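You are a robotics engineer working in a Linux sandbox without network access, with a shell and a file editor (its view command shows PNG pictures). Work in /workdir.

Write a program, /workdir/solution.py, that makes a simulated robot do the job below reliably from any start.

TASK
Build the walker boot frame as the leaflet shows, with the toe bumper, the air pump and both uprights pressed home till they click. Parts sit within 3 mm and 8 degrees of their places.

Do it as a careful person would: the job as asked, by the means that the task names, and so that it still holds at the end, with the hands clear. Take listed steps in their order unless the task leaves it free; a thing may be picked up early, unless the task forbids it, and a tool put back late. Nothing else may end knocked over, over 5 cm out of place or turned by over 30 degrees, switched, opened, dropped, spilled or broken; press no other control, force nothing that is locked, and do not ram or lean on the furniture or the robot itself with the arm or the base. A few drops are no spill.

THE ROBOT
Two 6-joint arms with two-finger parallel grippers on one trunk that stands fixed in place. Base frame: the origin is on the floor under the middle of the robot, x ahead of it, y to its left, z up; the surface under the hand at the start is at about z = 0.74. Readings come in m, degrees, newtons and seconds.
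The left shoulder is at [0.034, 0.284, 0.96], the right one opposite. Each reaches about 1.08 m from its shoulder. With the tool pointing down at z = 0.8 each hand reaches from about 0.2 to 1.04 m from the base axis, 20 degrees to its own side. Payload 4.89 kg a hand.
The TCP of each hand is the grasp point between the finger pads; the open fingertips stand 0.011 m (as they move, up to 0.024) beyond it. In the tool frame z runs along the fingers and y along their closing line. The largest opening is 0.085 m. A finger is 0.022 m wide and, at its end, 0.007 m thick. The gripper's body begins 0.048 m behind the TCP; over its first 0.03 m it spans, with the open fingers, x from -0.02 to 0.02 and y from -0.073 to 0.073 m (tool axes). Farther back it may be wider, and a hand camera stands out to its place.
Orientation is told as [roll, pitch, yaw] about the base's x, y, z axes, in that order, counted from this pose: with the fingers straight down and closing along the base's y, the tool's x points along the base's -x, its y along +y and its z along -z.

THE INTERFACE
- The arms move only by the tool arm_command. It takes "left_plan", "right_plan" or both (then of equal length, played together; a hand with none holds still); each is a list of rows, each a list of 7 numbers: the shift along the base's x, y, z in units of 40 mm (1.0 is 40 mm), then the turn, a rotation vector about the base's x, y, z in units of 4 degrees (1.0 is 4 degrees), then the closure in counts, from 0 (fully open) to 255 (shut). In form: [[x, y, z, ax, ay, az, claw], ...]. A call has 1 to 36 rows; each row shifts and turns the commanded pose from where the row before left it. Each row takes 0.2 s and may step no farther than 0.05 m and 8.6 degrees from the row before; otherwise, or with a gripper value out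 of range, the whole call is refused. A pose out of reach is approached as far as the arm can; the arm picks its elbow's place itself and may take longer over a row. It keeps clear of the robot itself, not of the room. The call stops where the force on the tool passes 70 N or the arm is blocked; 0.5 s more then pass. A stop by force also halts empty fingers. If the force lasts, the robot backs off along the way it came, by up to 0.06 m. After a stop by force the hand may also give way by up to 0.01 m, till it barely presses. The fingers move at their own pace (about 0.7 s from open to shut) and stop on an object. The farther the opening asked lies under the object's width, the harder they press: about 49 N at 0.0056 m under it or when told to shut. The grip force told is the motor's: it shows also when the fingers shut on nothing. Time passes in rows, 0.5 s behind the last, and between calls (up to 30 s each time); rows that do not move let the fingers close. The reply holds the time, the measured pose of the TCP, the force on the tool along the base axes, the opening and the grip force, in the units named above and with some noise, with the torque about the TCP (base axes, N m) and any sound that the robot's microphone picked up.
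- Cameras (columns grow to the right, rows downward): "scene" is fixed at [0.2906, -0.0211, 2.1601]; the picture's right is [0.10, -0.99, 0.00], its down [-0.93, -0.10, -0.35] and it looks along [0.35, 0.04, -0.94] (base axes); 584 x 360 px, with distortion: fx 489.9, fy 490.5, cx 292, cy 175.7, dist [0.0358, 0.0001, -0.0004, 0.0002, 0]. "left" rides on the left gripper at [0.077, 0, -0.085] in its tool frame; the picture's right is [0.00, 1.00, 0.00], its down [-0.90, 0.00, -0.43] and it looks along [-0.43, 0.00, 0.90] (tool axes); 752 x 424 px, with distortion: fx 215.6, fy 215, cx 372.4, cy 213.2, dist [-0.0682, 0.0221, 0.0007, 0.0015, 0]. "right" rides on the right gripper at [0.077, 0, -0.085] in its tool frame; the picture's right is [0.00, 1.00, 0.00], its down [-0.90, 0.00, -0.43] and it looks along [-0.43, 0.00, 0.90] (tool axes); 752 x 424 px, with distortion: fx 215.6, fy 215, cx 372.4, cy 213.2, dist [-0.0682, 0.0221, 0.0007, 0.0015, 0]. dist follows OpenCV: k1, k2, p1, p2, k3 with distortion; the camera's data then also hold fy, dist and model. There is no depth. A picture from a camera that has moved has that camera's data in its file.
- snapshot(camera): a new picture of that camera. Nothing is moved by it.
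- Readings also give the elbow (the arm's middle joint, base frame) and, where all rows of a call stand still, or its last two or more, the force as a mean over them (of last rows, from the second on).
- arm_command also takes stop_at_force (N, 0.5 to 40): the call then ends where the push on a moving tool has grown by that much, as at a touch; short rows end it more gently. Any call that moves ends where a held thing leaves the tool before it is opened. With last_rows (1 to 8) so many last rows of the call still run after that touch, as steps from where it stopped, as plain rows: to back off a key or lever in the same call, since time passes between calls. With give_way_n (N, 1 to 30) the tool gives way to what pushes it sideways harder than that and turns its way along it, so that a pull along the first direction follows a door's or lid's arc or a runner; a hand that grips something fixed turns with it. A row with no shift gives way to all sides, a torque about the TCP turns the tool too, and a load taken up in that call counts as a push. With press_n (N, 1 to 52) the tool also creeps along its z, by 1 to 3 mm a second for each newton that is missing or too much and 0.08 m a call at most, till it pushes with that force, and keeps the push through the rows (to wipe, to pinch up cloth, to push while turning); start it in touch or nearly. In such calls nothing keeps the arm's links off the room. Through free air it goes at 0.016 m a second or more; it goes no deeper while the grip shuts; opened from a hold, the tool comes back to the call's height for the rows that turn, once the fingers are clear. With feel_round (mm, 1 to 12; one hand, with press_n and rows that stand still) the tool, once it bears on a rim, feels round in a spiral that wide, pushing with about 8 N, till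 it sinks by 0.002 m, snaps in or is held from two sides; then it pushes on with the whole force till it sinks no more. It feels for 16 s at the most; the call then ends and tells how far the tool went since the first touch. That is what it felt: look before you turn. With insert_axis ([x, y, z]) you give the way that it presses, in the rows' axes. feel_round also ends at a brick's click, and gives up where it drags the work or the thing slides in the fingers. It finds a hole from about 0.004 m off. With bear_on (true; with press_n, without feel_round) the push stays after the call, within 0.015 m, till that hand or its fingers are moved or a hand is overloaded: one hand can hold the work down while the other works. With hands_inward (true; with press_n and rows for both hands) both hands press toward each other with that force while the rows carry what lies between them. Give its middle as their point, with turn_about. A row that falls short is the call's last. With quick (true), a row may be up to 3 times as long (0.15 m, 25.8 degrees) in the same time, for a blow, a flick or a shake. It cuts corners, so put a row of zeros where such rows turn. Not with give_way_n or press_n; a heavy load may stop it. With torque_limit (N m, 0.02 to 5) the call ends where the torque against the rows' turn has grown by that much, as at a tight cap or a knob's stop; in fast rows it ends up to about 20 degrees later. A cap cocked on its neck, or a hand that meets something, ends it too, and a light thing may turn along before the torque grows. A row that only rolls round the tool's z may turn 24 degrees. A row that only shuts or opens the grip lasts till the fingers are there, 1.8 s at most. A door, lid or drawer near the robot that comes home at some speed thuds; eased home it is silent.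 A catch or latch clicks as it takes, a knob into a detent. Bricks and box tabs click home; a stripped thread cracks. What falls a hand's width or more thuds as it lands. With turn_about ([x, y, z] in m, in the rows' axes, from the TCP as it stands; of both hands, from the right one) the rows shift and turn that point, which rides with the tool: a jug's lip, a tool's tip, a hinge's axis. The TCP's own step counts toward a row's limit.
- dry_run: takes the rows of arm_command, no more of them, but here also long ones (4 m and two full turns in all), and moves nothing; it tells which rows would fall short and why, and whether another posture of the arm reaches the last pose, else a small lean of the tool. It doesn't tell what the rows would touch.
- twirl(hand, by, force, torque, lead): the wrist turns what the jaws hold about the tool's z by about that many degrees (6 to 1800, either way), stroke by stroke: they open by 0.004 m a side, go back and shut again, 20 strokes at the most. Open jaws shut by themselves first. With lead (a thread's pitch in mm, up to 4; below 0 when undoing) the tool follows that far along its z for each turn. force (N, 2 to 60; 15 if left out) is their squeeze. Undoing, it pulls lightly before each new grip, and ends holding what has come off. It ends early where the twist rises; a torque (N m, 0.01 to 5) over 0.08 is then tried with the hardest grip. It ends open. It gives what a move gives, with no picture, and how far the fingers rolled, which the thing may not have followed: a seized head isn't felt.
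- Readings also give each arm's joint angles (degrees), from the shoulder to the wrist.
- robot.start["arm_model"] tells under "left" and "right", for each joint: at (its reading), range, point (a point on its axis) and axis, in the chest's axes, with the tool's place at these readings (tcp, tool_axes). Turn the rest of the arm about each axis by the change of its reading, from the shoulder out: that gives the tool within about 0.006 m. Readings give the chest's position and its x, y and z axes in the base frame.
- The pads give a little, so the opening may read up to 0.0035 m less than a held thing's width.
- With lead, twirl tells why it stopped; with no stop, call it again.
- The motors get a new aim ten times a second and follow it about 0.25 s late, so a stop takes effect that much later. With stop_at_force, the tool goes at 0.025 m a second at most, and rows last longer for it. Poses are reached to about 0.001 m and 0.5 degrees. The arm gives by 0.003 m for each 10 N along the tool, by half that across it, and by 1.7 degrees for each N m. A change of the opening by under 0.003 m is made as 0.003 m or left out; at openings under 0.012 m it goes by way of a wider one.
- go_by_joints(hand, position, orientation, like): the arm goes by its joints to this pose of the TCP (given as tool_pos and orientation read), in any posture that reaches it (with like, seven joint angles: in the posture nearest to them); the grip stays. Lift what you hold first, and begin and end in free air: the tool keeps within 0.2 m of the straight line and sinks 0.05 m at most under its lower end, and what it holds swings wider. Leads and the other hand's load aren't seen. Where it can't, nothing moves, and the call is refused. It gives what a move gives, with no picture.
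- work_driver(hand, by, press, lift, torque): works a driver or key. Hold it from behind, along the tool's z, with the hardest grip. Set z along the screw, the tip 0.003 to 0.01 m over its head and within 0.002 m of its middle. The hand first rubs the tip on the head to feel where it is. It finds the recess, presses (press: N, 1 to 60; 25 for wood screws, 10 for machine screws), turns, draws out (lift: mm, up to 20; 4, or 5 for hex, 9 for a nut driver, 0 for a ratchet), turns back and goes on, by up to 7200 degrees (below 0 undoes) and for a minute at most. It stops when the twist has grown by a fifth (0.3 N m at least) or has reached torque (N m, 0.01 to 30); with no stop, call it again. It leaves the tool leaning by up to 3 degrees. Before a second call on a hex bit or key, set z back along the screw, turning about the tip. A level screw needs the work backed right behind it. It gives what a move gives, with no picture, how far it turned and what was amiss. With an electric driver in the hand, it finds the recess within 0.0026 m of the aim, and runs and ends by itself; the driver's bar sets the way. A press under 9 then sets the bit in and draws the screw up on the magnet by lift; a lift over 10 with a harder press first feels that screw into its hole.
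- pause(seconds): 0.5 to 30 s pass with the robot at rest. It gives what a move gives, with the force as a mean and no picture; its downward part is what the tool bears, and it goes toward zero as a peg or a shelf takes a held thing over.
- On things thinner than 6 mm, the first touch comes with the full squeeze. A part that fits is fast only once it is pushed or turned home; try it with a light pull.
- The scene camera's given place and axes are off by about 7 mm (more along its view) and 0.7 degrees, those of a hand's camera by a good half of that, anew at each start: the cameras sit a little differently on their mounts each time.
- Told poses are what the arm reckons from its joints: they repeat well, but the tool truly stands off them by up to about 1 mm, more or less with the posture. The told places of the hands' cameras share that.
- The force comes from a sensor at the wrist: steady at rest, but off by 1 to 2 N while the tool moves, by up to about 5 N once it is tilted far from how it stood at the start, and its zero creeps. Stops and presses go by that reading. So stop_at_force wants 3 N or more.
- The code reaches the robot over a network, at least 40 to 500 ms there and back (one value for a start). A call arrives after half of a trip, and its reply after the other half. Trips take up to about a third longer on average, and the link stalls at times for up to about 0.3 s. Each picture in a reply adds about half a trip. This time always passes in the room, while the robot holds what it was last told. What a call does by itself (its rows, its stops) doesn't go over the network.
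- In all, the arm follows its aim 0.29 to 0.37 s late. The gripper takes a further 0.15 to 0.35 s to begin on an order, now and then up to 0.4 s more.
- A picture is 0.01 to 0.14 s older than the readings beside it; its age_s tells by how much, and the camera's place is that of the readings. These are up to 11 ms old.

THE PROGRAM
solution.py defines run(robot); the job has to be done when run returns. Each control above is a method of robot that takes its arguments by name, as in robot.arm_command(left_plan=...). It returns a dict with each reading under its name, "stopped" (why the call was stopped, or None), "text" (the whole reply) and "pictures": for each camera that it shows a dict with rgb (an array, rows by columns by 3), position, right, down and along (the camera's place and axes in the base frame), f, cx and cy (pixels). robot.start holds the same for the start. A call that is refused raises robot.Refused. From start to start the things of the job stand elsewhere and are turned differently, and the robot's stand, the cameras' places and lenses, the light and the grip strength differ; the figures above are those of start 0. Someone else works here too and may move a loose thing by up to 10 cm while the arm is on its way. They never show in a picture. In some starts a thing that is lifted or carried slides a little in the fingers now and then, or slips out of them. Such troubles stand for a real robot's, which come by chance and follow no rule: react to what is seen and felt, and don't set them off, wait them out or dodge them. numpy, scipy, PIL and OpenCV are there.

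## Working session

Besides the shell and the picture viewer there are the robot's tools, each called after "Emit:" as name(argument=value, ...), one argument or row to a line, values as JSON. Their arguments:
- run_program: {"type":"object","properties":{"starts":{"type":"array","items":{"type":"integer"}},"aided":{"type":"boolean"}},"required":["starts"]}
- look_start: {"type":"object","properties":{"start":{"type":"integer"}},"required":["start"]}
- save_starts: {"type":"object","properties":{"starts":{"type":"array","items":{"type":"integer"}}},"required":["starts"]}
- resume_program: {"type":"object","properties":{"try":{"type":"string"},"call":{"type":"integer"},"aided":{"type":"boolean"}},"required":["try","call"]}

Start 0 reads:
t: 0.0
left_tool_pos: [0.526, 0.1946, 1.087]
left_orientation: [0.0, 0.0, 0.0]
left_force: [0.0, 0.0, 0.0]
left_torque: [0.0, 0.0, 0.0]
left_grip_width: 0.0851
left_grasp_force: 0.0
left_joint angles: [10.8, 1.6, 0.0, 96.6, 98.2, 90.0, 10.8]
left_elbow: [0.0701, 0.4108, 1.3851]
right_tool_pos: [0.6932, -0.3352, 1.0297]
right_orientation: [0.0, 0.1, 0.0]
right_force: [0.0, 0.0, 0.0]
right_torque: [0.0, 0.0, 0.0]
right_grip_width: 0.0851
right_grasp_force: 0.1
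right_joint angles: [-4.4, 19.7, 0.0, 83.3, 102.9, 90.0, -4.4]
right_elbow: [0.203, -0.424, 1.3601]
chest position: [0.0, -0.0001, 0.96]
chest axes: [[1.0, -0.0002, 0.0], [0.0002, 1.0, 0.0], [0.0, 0.0, 1.0]]
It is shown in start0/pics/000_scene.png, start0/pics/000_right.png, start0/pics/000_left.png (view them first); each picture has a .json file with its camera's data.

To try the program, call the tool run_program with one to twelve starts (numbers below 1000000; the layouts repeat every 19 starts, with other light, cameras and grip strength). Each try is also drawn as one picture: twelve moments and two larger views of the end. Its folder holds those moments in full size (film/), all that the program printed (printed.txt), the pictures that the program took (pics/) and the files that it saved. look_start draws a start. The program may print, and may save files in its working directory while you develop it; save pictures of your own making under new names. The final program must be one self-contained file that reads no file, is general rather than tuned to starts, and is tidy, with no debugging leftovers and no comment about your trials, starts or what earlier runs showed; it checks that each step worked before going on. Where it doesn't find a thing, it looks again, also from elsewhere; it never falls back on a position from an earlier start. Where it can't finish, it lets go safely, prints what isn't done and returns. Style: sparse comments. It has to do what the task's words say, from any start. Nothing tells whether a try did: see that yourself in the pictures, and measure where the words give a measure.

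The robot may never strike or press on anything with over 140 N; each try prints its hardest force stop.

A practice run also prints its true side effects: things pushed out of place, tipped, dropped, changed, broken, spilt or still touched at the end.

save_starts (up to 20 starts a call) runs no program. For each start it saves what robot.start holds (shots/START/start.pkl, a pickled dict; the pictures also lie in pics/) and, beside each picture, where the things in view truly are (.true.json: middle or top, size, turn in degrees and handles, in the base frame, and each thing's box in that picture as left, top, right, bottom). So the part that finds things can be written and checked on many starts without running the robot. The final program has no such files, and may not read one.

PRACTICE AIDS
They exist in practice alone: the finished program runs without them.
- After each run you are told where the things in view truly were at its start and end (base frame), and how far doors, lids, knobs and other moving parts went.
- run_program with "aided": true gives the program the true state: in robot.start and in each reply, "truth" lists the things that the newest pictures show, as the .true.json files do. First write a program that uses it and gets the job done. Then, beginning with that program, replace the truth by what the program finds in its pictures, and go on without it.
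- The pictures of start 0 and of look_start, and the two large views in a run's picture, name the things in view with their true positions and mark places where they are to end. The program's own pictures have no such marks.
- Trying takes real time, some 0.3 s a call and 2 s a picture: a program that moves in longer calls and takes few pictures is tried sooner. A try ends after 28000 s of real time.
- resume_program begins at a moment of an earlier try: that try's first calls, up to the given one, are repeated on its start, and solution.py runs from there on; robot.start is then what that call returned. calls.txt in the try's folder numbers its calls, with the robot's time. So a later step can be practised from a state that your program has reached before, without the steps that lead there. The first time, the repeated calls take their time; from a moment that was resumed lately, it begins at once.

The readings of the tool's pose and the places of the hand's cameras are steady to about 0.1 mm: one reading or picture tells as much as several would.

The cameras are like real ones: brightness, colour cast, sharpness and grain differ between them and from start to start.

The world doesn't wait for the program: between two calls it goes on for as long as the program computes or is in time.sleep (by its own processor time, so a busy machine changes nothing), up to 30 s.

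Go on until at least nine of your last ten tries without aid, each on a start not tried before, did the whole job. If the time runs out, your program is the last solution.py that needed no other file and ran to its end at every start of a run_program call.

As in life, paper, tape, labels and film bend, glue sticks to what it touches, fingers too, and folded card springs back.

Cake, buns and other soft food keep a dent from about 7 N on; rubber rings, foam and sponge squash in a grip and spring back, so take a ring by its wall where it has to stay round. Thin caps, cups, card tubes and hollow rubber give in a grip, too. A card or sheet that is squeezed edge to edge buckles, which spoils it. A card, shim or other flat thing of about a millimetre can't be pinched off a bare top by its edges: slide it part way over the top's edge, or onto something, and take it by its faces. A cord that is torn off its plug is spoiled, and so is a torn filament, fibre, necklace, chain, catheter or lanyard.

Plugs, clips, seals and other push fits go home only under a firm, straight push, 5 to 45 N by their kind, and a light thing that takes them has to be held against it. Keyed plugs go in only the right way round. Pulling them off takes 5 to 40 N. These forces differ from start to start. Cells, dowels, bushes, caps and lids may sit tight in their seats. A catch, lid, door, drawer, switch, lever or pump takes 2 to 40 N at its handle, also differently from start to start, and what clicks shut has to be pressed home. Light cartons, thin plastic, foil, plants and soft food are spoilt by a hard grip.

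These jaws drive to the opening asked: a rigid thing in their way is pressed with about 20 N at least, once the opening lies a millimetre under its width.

```bash
cd /workdir; ls -laR . | head -50; cat start0/pics/*.json; nproc; python3 -c "import cv2,scipy,numpy,sys;print(cv2.__version__,scipy.__version__,numpy.__version__,sys.version)"
```

```text
.:
total 16
drwxr-xr-x  4 agent agent 4096 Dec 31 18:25 .
drwxr-xr-x 22 root  root  4096 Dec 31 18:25 ..
drwxr-xr-x  2 agent agent 4096 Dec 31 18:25 pics
drwxr-xr-x  3 agent agent 4096 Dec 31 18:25 start0

./pics:
total 8
drwxr-xr-x 2 agent agent 4096 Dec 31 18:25 .
drwxr-xr-x 4 agent agent 4096 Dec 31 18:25 ..

./start0:
total 12
drwxr-xr-x 3 agent agent 4096 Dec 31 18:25 .
drwxr-xr-x 4 agent agent 4096 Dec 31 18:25 ..
drwxr-xr-x 2 agent agent 4096 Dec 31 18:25 pics

./start0/pics:
total 1160
drwxr-xr-x 2 agent agent   4096 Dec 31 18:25 .
drwxr-xr-x 3 agent agent   4096 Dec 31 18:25 ..
-rw-r--r-- 1 agent agent    271 Jan  1  1970 000_left.json
-rw-r--r-- 1 agent agent 405160 Jan  1  1970 000_left.png
-rw-r--r-- 1 agent agent    274 Jan  1  1970 000_right.json
-rw-r--r-- 1 agent agent 461632 Jan  1  1970 000_right.png
-rw-r--r-- 1 agent agent    274 Jan  1  1970 000_scene.json
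-rw-r--r-- 1 agent agent 295144 Jan  1  1970 000_scene.png
{"position": [0.4492, 0.1949, 1.1716], "right": [0.0017, 1.0, 0.0011], "down": [0.903, -0.0021, 0.4297], "along": [0.4297, 0.0004, -0.903], "f": 215.6, "cx": 372.4, "cy": 213.2, "fy": 215.0, "dist": [-0.0682, 0.0221, 0.0007, 0.0015, 0], "model": "radial", "age_s": 0.012}{"position": [0.6159, -0.3353, 1.1144], "right": [0.0018, 1.0, 0.0017], "down": [0.9034, -0.0023, 0.4288], "along": [0.4288, 0.0008, -0.9034], "f": 215.6, "cx": 372.4, "cy": 213.2, "fy": 215.0, "dist": [-0.0682, 0.0221, 0.0007, 0.0015, 0], "model": "radial", "age_s": 0.034}{"position": [0.2906, -0.0211, 2.1601], "right": [0.1025, -0.9947, 0.0], "down": [-0.9311, -0.096, -0.352], "along": [0.3501, 0.0361, -0.936], "f": 489.9, "cx": 292.0, "cy": 175.7, "fy": 490.5, "dist": [0.0358, 0.0001, -0.0004, 0.0002, 0], "model": "radial", "age_s": 0.065}2
4.12.0 1.16.1 2.3.5 3.13.15 (main, Aug  5 2026, 12:25:43) [GCC 15.3.0]
```

View /workdir/start0/pics/000_scene.png

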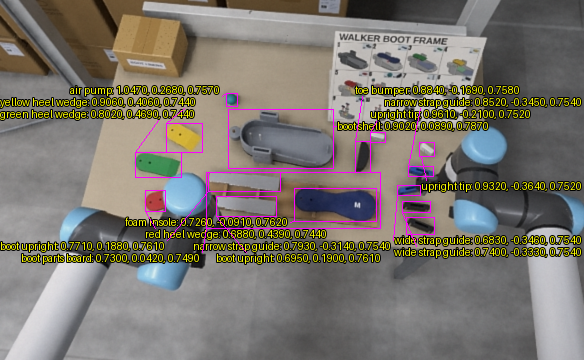

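View /workdir/start0/pics/000_right.png

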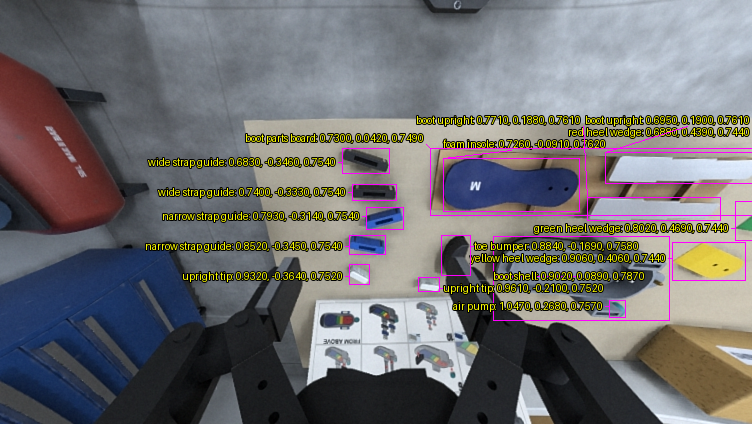

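View /workdir/start0/pics/000_left.png

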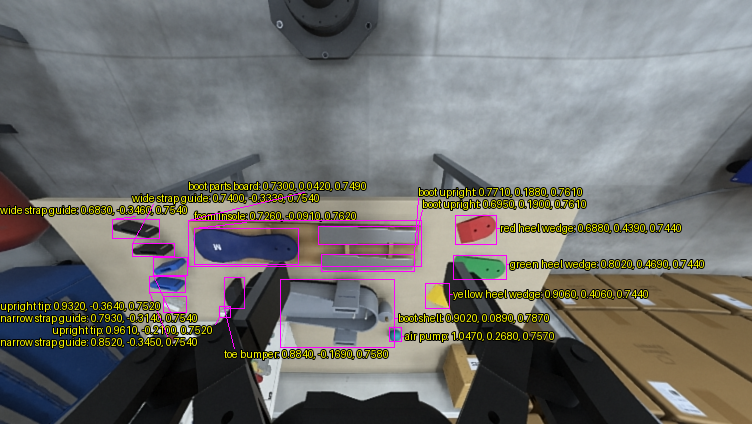

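Emit:
save_starts(
  starts=[0,1,2,3,4,5,6,7,8,9,10,11,12,13,14,15,16,17,18],
)

```text
shots/0: start.pkl, pics/000_scene.true.json, pics/000_right.true.json, pics/000_left.true.json
shots/1: start.pkl, pics/000_scene.true.json, pics/000_right.true.json, pics/000_left.true.json
shots/2: start.pkl, pics/000_scene.true.json, pics/000_right.true.json, pics/000_left.true.json
shots/3: start.pkl, pics/000_scene.true.json, pics/000_right.true.json, pics/000_left.true.json
shots/4: start.pkl, pics/000_scene.true.json, pics/000_right.true.json, pics/000_left.true.json
shots/5: start.pkl, pics/000_scene.true.json, pics/000_right.true.json, pics/000_left.true.json
shots/6: start.pkl, pics/000_scene.true.json, pics/000_right.true.json, pics/000_left.true.json
shots/7: start.pkl, pics/000_scene.true.json, pics/000_right.true.json, pics/000_left.true.json
shots/8: start.pkl, pics/000_scene.true.json, pics/000_right.true.json, pics/000_left.true.json
shots/9: start.pkl, pics/000_scene.true.json, pics/000_right.true.json, pics/000_left.true.json
shots/10: start.pkl, pics/000_scene.true.json, pics/000_right.true.json, pics/000_left.true.json
shots/11: start.pkl, pics/000_scene.true.json, pics/000_right.true.json, pics/000_left.true.json
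shots/12: start.pkl, pics/000_scene.true.json, pics/000_right.true.json, pics/000_left.true.json
shots/13: start.pkl, pics/000_scene.true.json, pics/000_right.true.json, pics/000_left.true.json
shots/14: start.pkl, pics/000_scene.true.json, pics/000_right.true.json, pics/000_left.true.json
shots/15: start.pkl, pics/000_scene.true.json, pics/000_right.true.json, pics/000_left.true.json
shots/16: start.pkl, pics/000_scene.true.json, pics/000_right.true.json, pics/000_left.true.json
shots/17: start.pkl, pics/000_scene.true.json, pics/000_right.true.json, pics/000_left.true.json
shots/18: start.pkl, pics/000_scene.true.json, pics/000_right.true.json, pics/000_left.true.json
```

```bash
cd /workdir; ls -R shots/0; cat shots/0/pics/000_scene.true.json; python3 -c "
import pickle
d=pickle.load(open('shots/0/start.pkl','rb'))
for k,v in d.items():
    if k=='pictures':
        for c,p in v.items(): print(c,{a:(b if a!='rgb' else b.shape) for a,b in p.items()})
    else: print(k,':',v)
"; pip list 2>/dev/null
```

```text
shots/0:
pics
start.pkl

shots/0/pics:
000_left.json
000_left.png
000_left.true.json
000_right.json
000_right.png
000_right.true.json
000_scene.json
000_scene.png
000_scene.true.json
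{"time_s": 0.0, "things": [{"name": "boot shell", "centre": [0.902, 0.089, 0.787], "size": [0.327, 0.141, 0.095], "yaw": -94.0, "tilt": 0, "foot_top_z": [0.74, 0.835], "box": [228, 109, 333, 168]}, {"name": "foam insole", "centre": [0.726, -0.091, 0.762], "size": [0.242, 0.092, 0.008], "yaw": -91.0, "tilt": 0, "foot_top_z": [0.758, 0.766], "box": [294, 188, 376, 221]}, {"name": "green heel wedge", "centre": [0.802, 0.469, 0.744], "size": [0.137, 0.058, 0.009], "yaw": -98.0, "tilt": 0, "foot_top_z": [0.74, 0.749], "box": [135, 152, 181, 177]}, {"name": "yellow heel wedge", "centre": [0.906, 0.406, 0.744], "size": [0.11, 0.058, 0.009], "yaw": -115.0, "tilt": 0, "foot_top_z": [0.74, 0.749], "box": [166, 123, 202, 152]}, {"name": "red heel wedge", "centre": [0.688, 0.439, 0.744], "size": [0.084, 0.058, 0.009], "yaw": -67.0, "tilt": 0, "foot_top_z": [0.74, 0.749], "box": [145, 190, 165, 211]}, {"name": "wide strap guide", "centre": [0.683, -0.346, 0.754], "size": [0.075, 0.016, 0.028], "yaw": -108.0, "tilt": 0, "foot_top_z": [0.74, 0.768], "box": [406, 217, 434, 234]}, {"name": "narrow strap guide", "centre": [0.793, -0.314, 0.754], "size": [0.069, 0.016, 0.028], "yaw": -74.0, "tilt": 0, "foot_top_z": [0.74, 0.768], "box": [397, 185, 420, 195]}, {"name": "upright tip", "centre": [0.961, -0.21, 0.752], "size": [0.044, 0.016, 0.024], "yaw": -101.0, "tilt": 0, "foot_top_z": [0.74, 0.764], "box": [370, 132, 385, 142]}, {"name": "wide strap guide", "centre": [0.74, -0.333, 0.754], "size": [0.075, 0.016, 0.028], "yaw": -92.0, "tilt": 0, "foot_top_z": [0.74, 0.768], "box": [402, 201, 430, 212]}, {"name": "narrow strap guide", "centre": [0.852, -0.345, 0.754], "size": [0.069, 0.016, 0.028], "yaw": -102.0, "tilt": 0, "foot_top_z": [0.74, 0.768], "box": [408, 166, 433, 176]}, {"name":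 "upright tip", "centre": [0.932, -0.364, 0.752], "size": [0.044, 0.016, 0.024], "yaw": -125.0, "tilt": 0, "foot_top_z": [0.74, 0.764], "box": [419, 142, 434, 156]}, {"name": "toe bumper", "centre": [0.884, -0.169, 0.758], "size": [0.032, 0.094, 0.036], "yaw": -96.0, "tilt": 0, "foot_top_z": [0.74, 0.776], "box": [355, 141, 370, 172]}, {"name": "air pump", "centre": [1.047, 0.268, 0.757], "size": [0.038, 0.038, 0.034], "yaw": -98.0, "tilt": 0, "foot_top_z": [0.74, 0.773], "box": [226, 93, 237, 106]}, {"name": "boot upright", "centre": [0.695, 0.19, 0.761], "size": [0.044, 0.006, 0.215], "yaw": -1.0, "tilt": 90, "foot_top_z": [0.758, 0.764], "box": [216, 196, 276, 216]}, {"name": "boot upright", "centre": [0.771, 0.188, 0.761], "size": [0.044, 0.006, 0.215], "yaw": -1.0, "tilt": 90, "foot_top_z": [0.758, 0.764], "box": [208, 172, 280, 191]}, {"name": "boot parts board", "centre": [0.73, 0.042, 0.749], "size": [0.53, 0.112, 0.018], "yaw": -91.0, "tilt": 0, "foot_top_z": [0.74, 0.758], "box": [206, 172, 380, 228]}]}stopped : None
text : t: 0.0
left_tool_pos: [0.526, 0.1946, 1.087]
left_orientation: [0.0, 0.0, 0.0]
left_force: [0.0, 0.0, 0.0]
left_torque: [0.0, 0.0, 0.0]
left_grip_width: 0.0851
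left_grasp_force: 0.0
left_joint angles: [10.8, 1.6, 0.0, 96.6, 98.2, 90.0, 10.8]
left_elbow: [0.0701, 0.4108, 1.3851]
right_tool_pos: [0.6932, -0.3352, 1.0297]
right_orientation: [0.0, 0.1, 0.0]
right_force: [0.0, 0.0, 0.0]
right_torque: [0.0, 0.0, 0.0]
right_grip_width: 0.0851
right_grasp_force: 0.1
right_joint angles: [-4.4, 19.7, 0.0, 83.3, 102.9, 90.0, -4.4]
right_elbow: [0.203, -0.424, 1.3601]
chest position: [0.0, -0.0001, 0.96]
chest axes: [[1.0, -0.0002, 0.0], [0.0002, 1.0, 0.0], [0.0, 0.0, 1.0]]
t : 0.0
left_tool_pos : [0.526, 0.1946, 1.087]
left_orientation : [0.0, 0.0, 0.0]
left_force : [0.0, 0.0, 0.0]
left_torque : [0.0, 0.0, 0.0]
left_grip_width : 0.0851
left_grasp_force : 0.0
left_joint angles : [10.8, 1.6, 0.0, 96.6, 98.2, 90.0, 10.8]
left_elbow : [0.0701, 0.4108, 1.3851]
right_tool_pos : [0.6932, -0.3352, 1.0297]
right_orientation : [0.0, 0.1, 0.0]
right_force : [0.0, 0.0, 0.0]
right_torque : [0.0, 0.0, 0.0]
right_grip_width : 0.0851
right_grasp_force : 0.1
right_joint angles : [-4.4, 19.7, 0.0, 83.3, 102.9, 90.0, -4.4]
right_elbow : [0.203, -0.424, 1.3601]
chest position : [0.0, -0.0001, 0.96]
chest axes : [[1.0, -0.0002, 0.0], [0.0002, 1.0, 0.0], [0.0, 0.0, 1.0]]
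scene {'position': array([ 0.2906, -0.0211,  2.1601]), 'right': array([ 0.1025, -0.9947,  0.    ]), 'down': array([-0.9311, -0.096 , -0.352 ]), 'along': array([ 0.3501,  0.0361, -0.936 ]), 'f': 489.9, 'cx': 292.0, 'cy': 175.7, 'fy': 490.5, 'dist': array([ 0.0358,  0.0001, -0.0004,  0.0002,  0.    ]), 'model': 'radial', 'age_s': 0.065, 'rgb': (360, 584, 3)}
right {'position': array([ 0.6159, -0.3353,  1.1144]), 'right': array([0.0018, 1.    , 0.0017]), 'down': array([ 0.9034, -0.0023,  0.4288]), 'along': array([ 4.288e-01,  8.000e-04, -9.034e-01]), 'f': 215.6, 'cx': 372.4, 'cy': 213.2, 'fy': 215.0, 'dist': array([-0.0682,  0.0221,  0.0007,  0.0015,  0.    ]), 'model': 'radial', 'age_s': 0.034, 'rgb': (424, 752, 3)}
left {'position': array([0.4492, 0.1949, 1.1716]), 'right': array([0.0017, 1.    , 0.0011]), 'down': array([ 0.903 , -0.0021,  0.4297]), 'along': array([ 4.297e-01,  4.000e-04, -9.030e-01]), 'f': 215.6, 'cx': 372.4, 'cy': 213.2, 'fy': 215.0, 'dist': array([-0.0682,  0.0221,  0.0007,  0.0015,  0.    ]), 'model': 'radial', 'age_s': 0.012, 'rgb': (424, 752, 3)}
arm_model : {'left': {'at': [10.79, 1.58, 0.0, 96.6, 98.16, 89.98, 10.79], 'range': [[-170.0, 170.0], [-95.0, 112.0], [0.0, 0.0], [2.0, 164.0], [-66.0, 273.0], [-170.0, 170.0], [-175.0, 175.0]], 'point': [[0.06, 0.42, 0.0], [0.0342, 0.2844, 0.0], [0.0342, 0.2844, 0.0], [0.0702, 0.4109, 0.4248], [0.4514, 0.3383, 0.3691], [0.4276, 0.2135, 0.3691], [0.5258, 0.1948, 0.2691]], 'axis': [[0.0, 0.0, -1.0], [0.1872, 0.9823, 0.0], [0.0, 0.0, 0.0], [0.1872, 0.9823, 0.0], [-0.1872, -0.9823, 0.0], [0.9823, -0.1872, -0.0003], [0.0004, 0.0003, 1.0]], 'slides': [False, False, False, False, False, False, False], 'tcp': [0.5257, 0.1948, 0.127], 'tool_axes': [[-1.0, 0.0, 0.0004], [0.0, 1.0, -0.0003], [-0.0004, -0.0003, -1.0]]},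 'right': {'at': [-4.45, 19.7, 0.0, 83.3, 102.92, 90.0, -4.44], 'range': [[-170.0, 170.0], [-95.0, 112.0], [0.0, 0.0], [2.0, 164.0], [-66.0, 273.0], [-170.0, 170.0], [-175.0, 175.0]], 'point': [[0.06, -0.42, 0.0], [0.0707, -0.2824, 0.0], [0.0707, -0.2824, 0.0], [0.2034, -0.4241, 0.4001], [0.5842, -0.4538, 0.3119], [0.5941, -0.3271, 0.3119], [0.6936, -0.3349, 0.2117]], 'axis': [[0.0, 0.0, 1.0], [0.0775, 0.997, 0.0], [0.0, 0.0, 0.0], [0.0775, 0.997, 0.0], [-0.0775, -0.997, 0.0], [-0.997, 0.0775, 0.0014], [-0.0014, 0.0002, -1.0]], 'slides': [False, False, False, False, False, False, False], 'tcp': [0.6934, -0.3348, 0.0697], 'tool_axes': [[-1.0, 0.0001, 0.0014], [0.0001, 1.0, 0.0002], [-0.0014, 0.0002, -1.0]]}}
```

```bash
cd /workdir; mkdir -p v; cat > mont.py <<'E'
import sys,cv2,numpy as np
def mont(files,cols,scale=1.0):
    ims=[cv2.imread(f) if isinstance(f,str) else f for f in files]
    ims=[cv2.resize(i,None,fx=scale,fy=scale,interpolation=cv2.INTER_CUBIC if scale>1 else cv2.INTER_AREA) for i in ims]
    h=max(i.shape[0] for i in ims);w=max(i.shape[1] for i in ims)
    rows=(len(ims)+cols-1)//cols
    o=np.zeros((rows*h,cols*w,3),np.uint8)
    for k,i in enumerate(ims):
        o[k//cols*h:k//cols*h+i.shape[0],k%cols*w:k%cols*w+i.shape[1]]=i
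    return o
if __name__=='__main__':
    cv2.imwrite(sys.argv[1],mont(sys.argv[4:],int(sys.argv[2]),float(sys.argv[3])))
E
python3 mont.py v/s1.png 3 1 shots/{0,1,2,3,4,5,6,7,8}/pics/000_scene.png; python3 mont.py v/s2.png 3 1 shots/{9,10,11,12,13,14,15,16,17,18}/pics/000_scene.png; python3 mont.py v/s0.png 1 3 shots/0/pics/000_scene.png
```

```text
(no output)
```

View /workdir/v/s0.png

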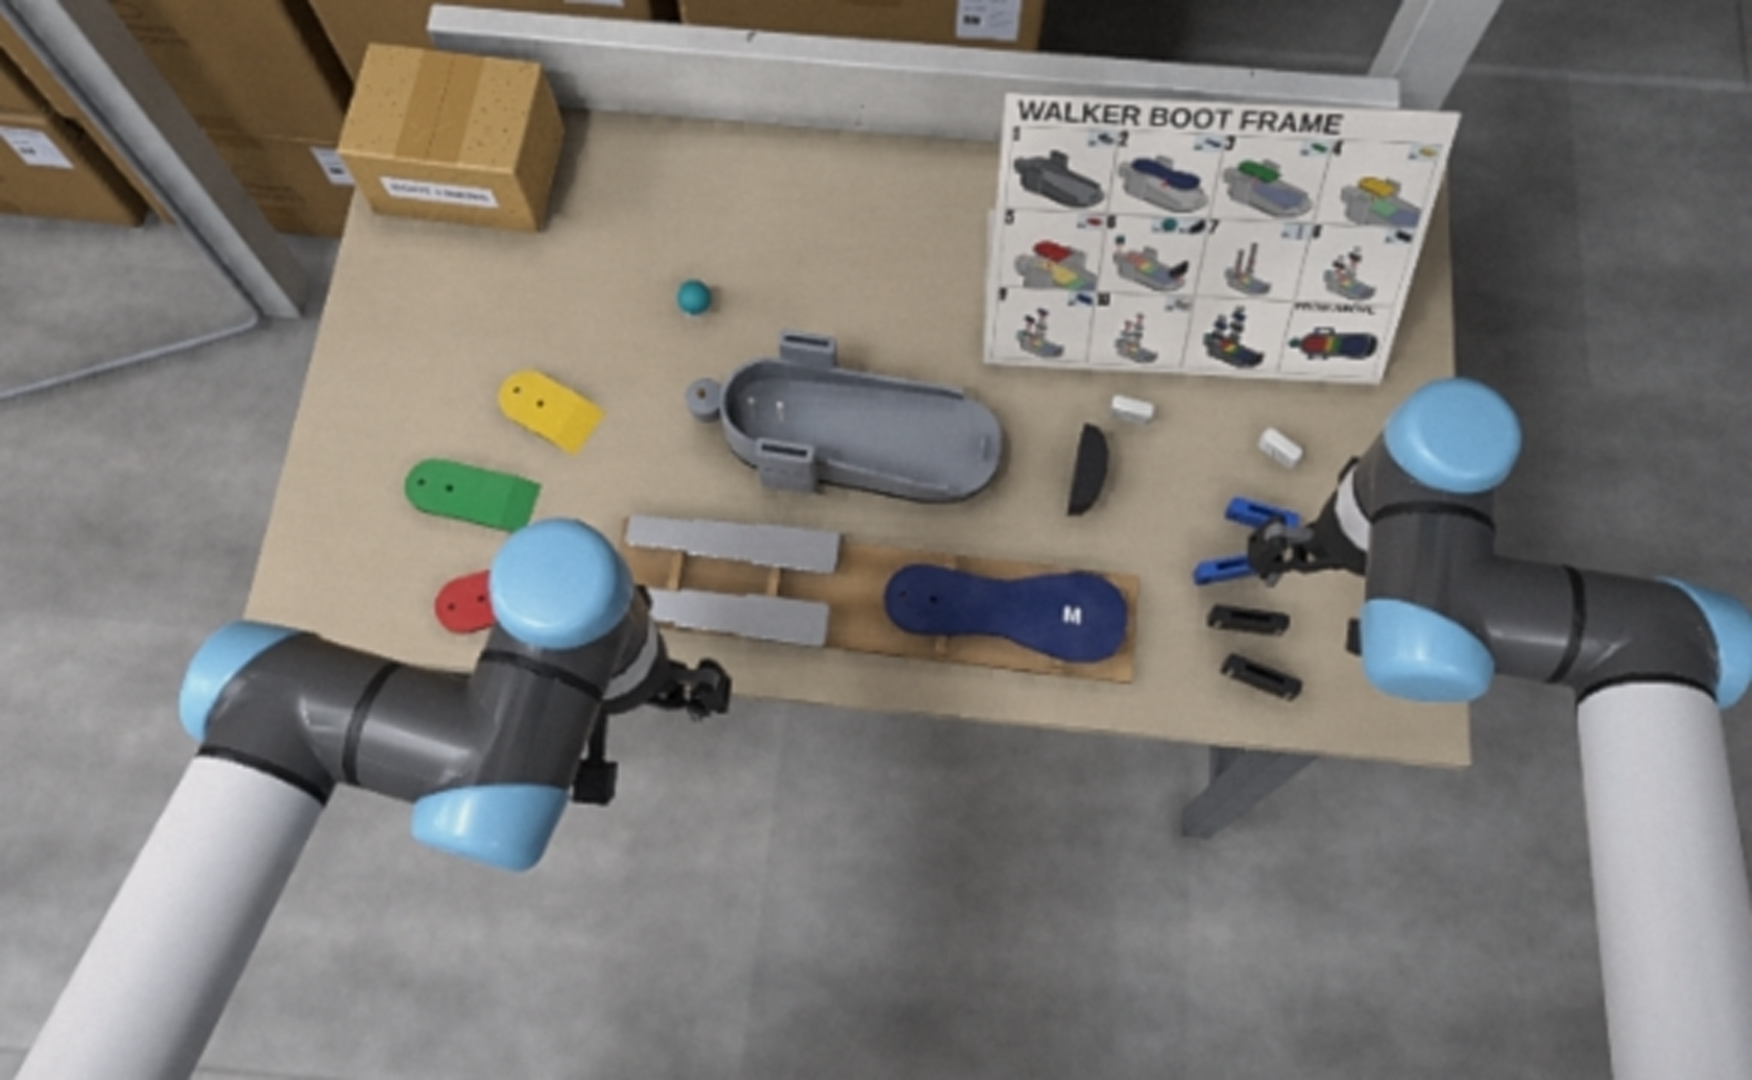

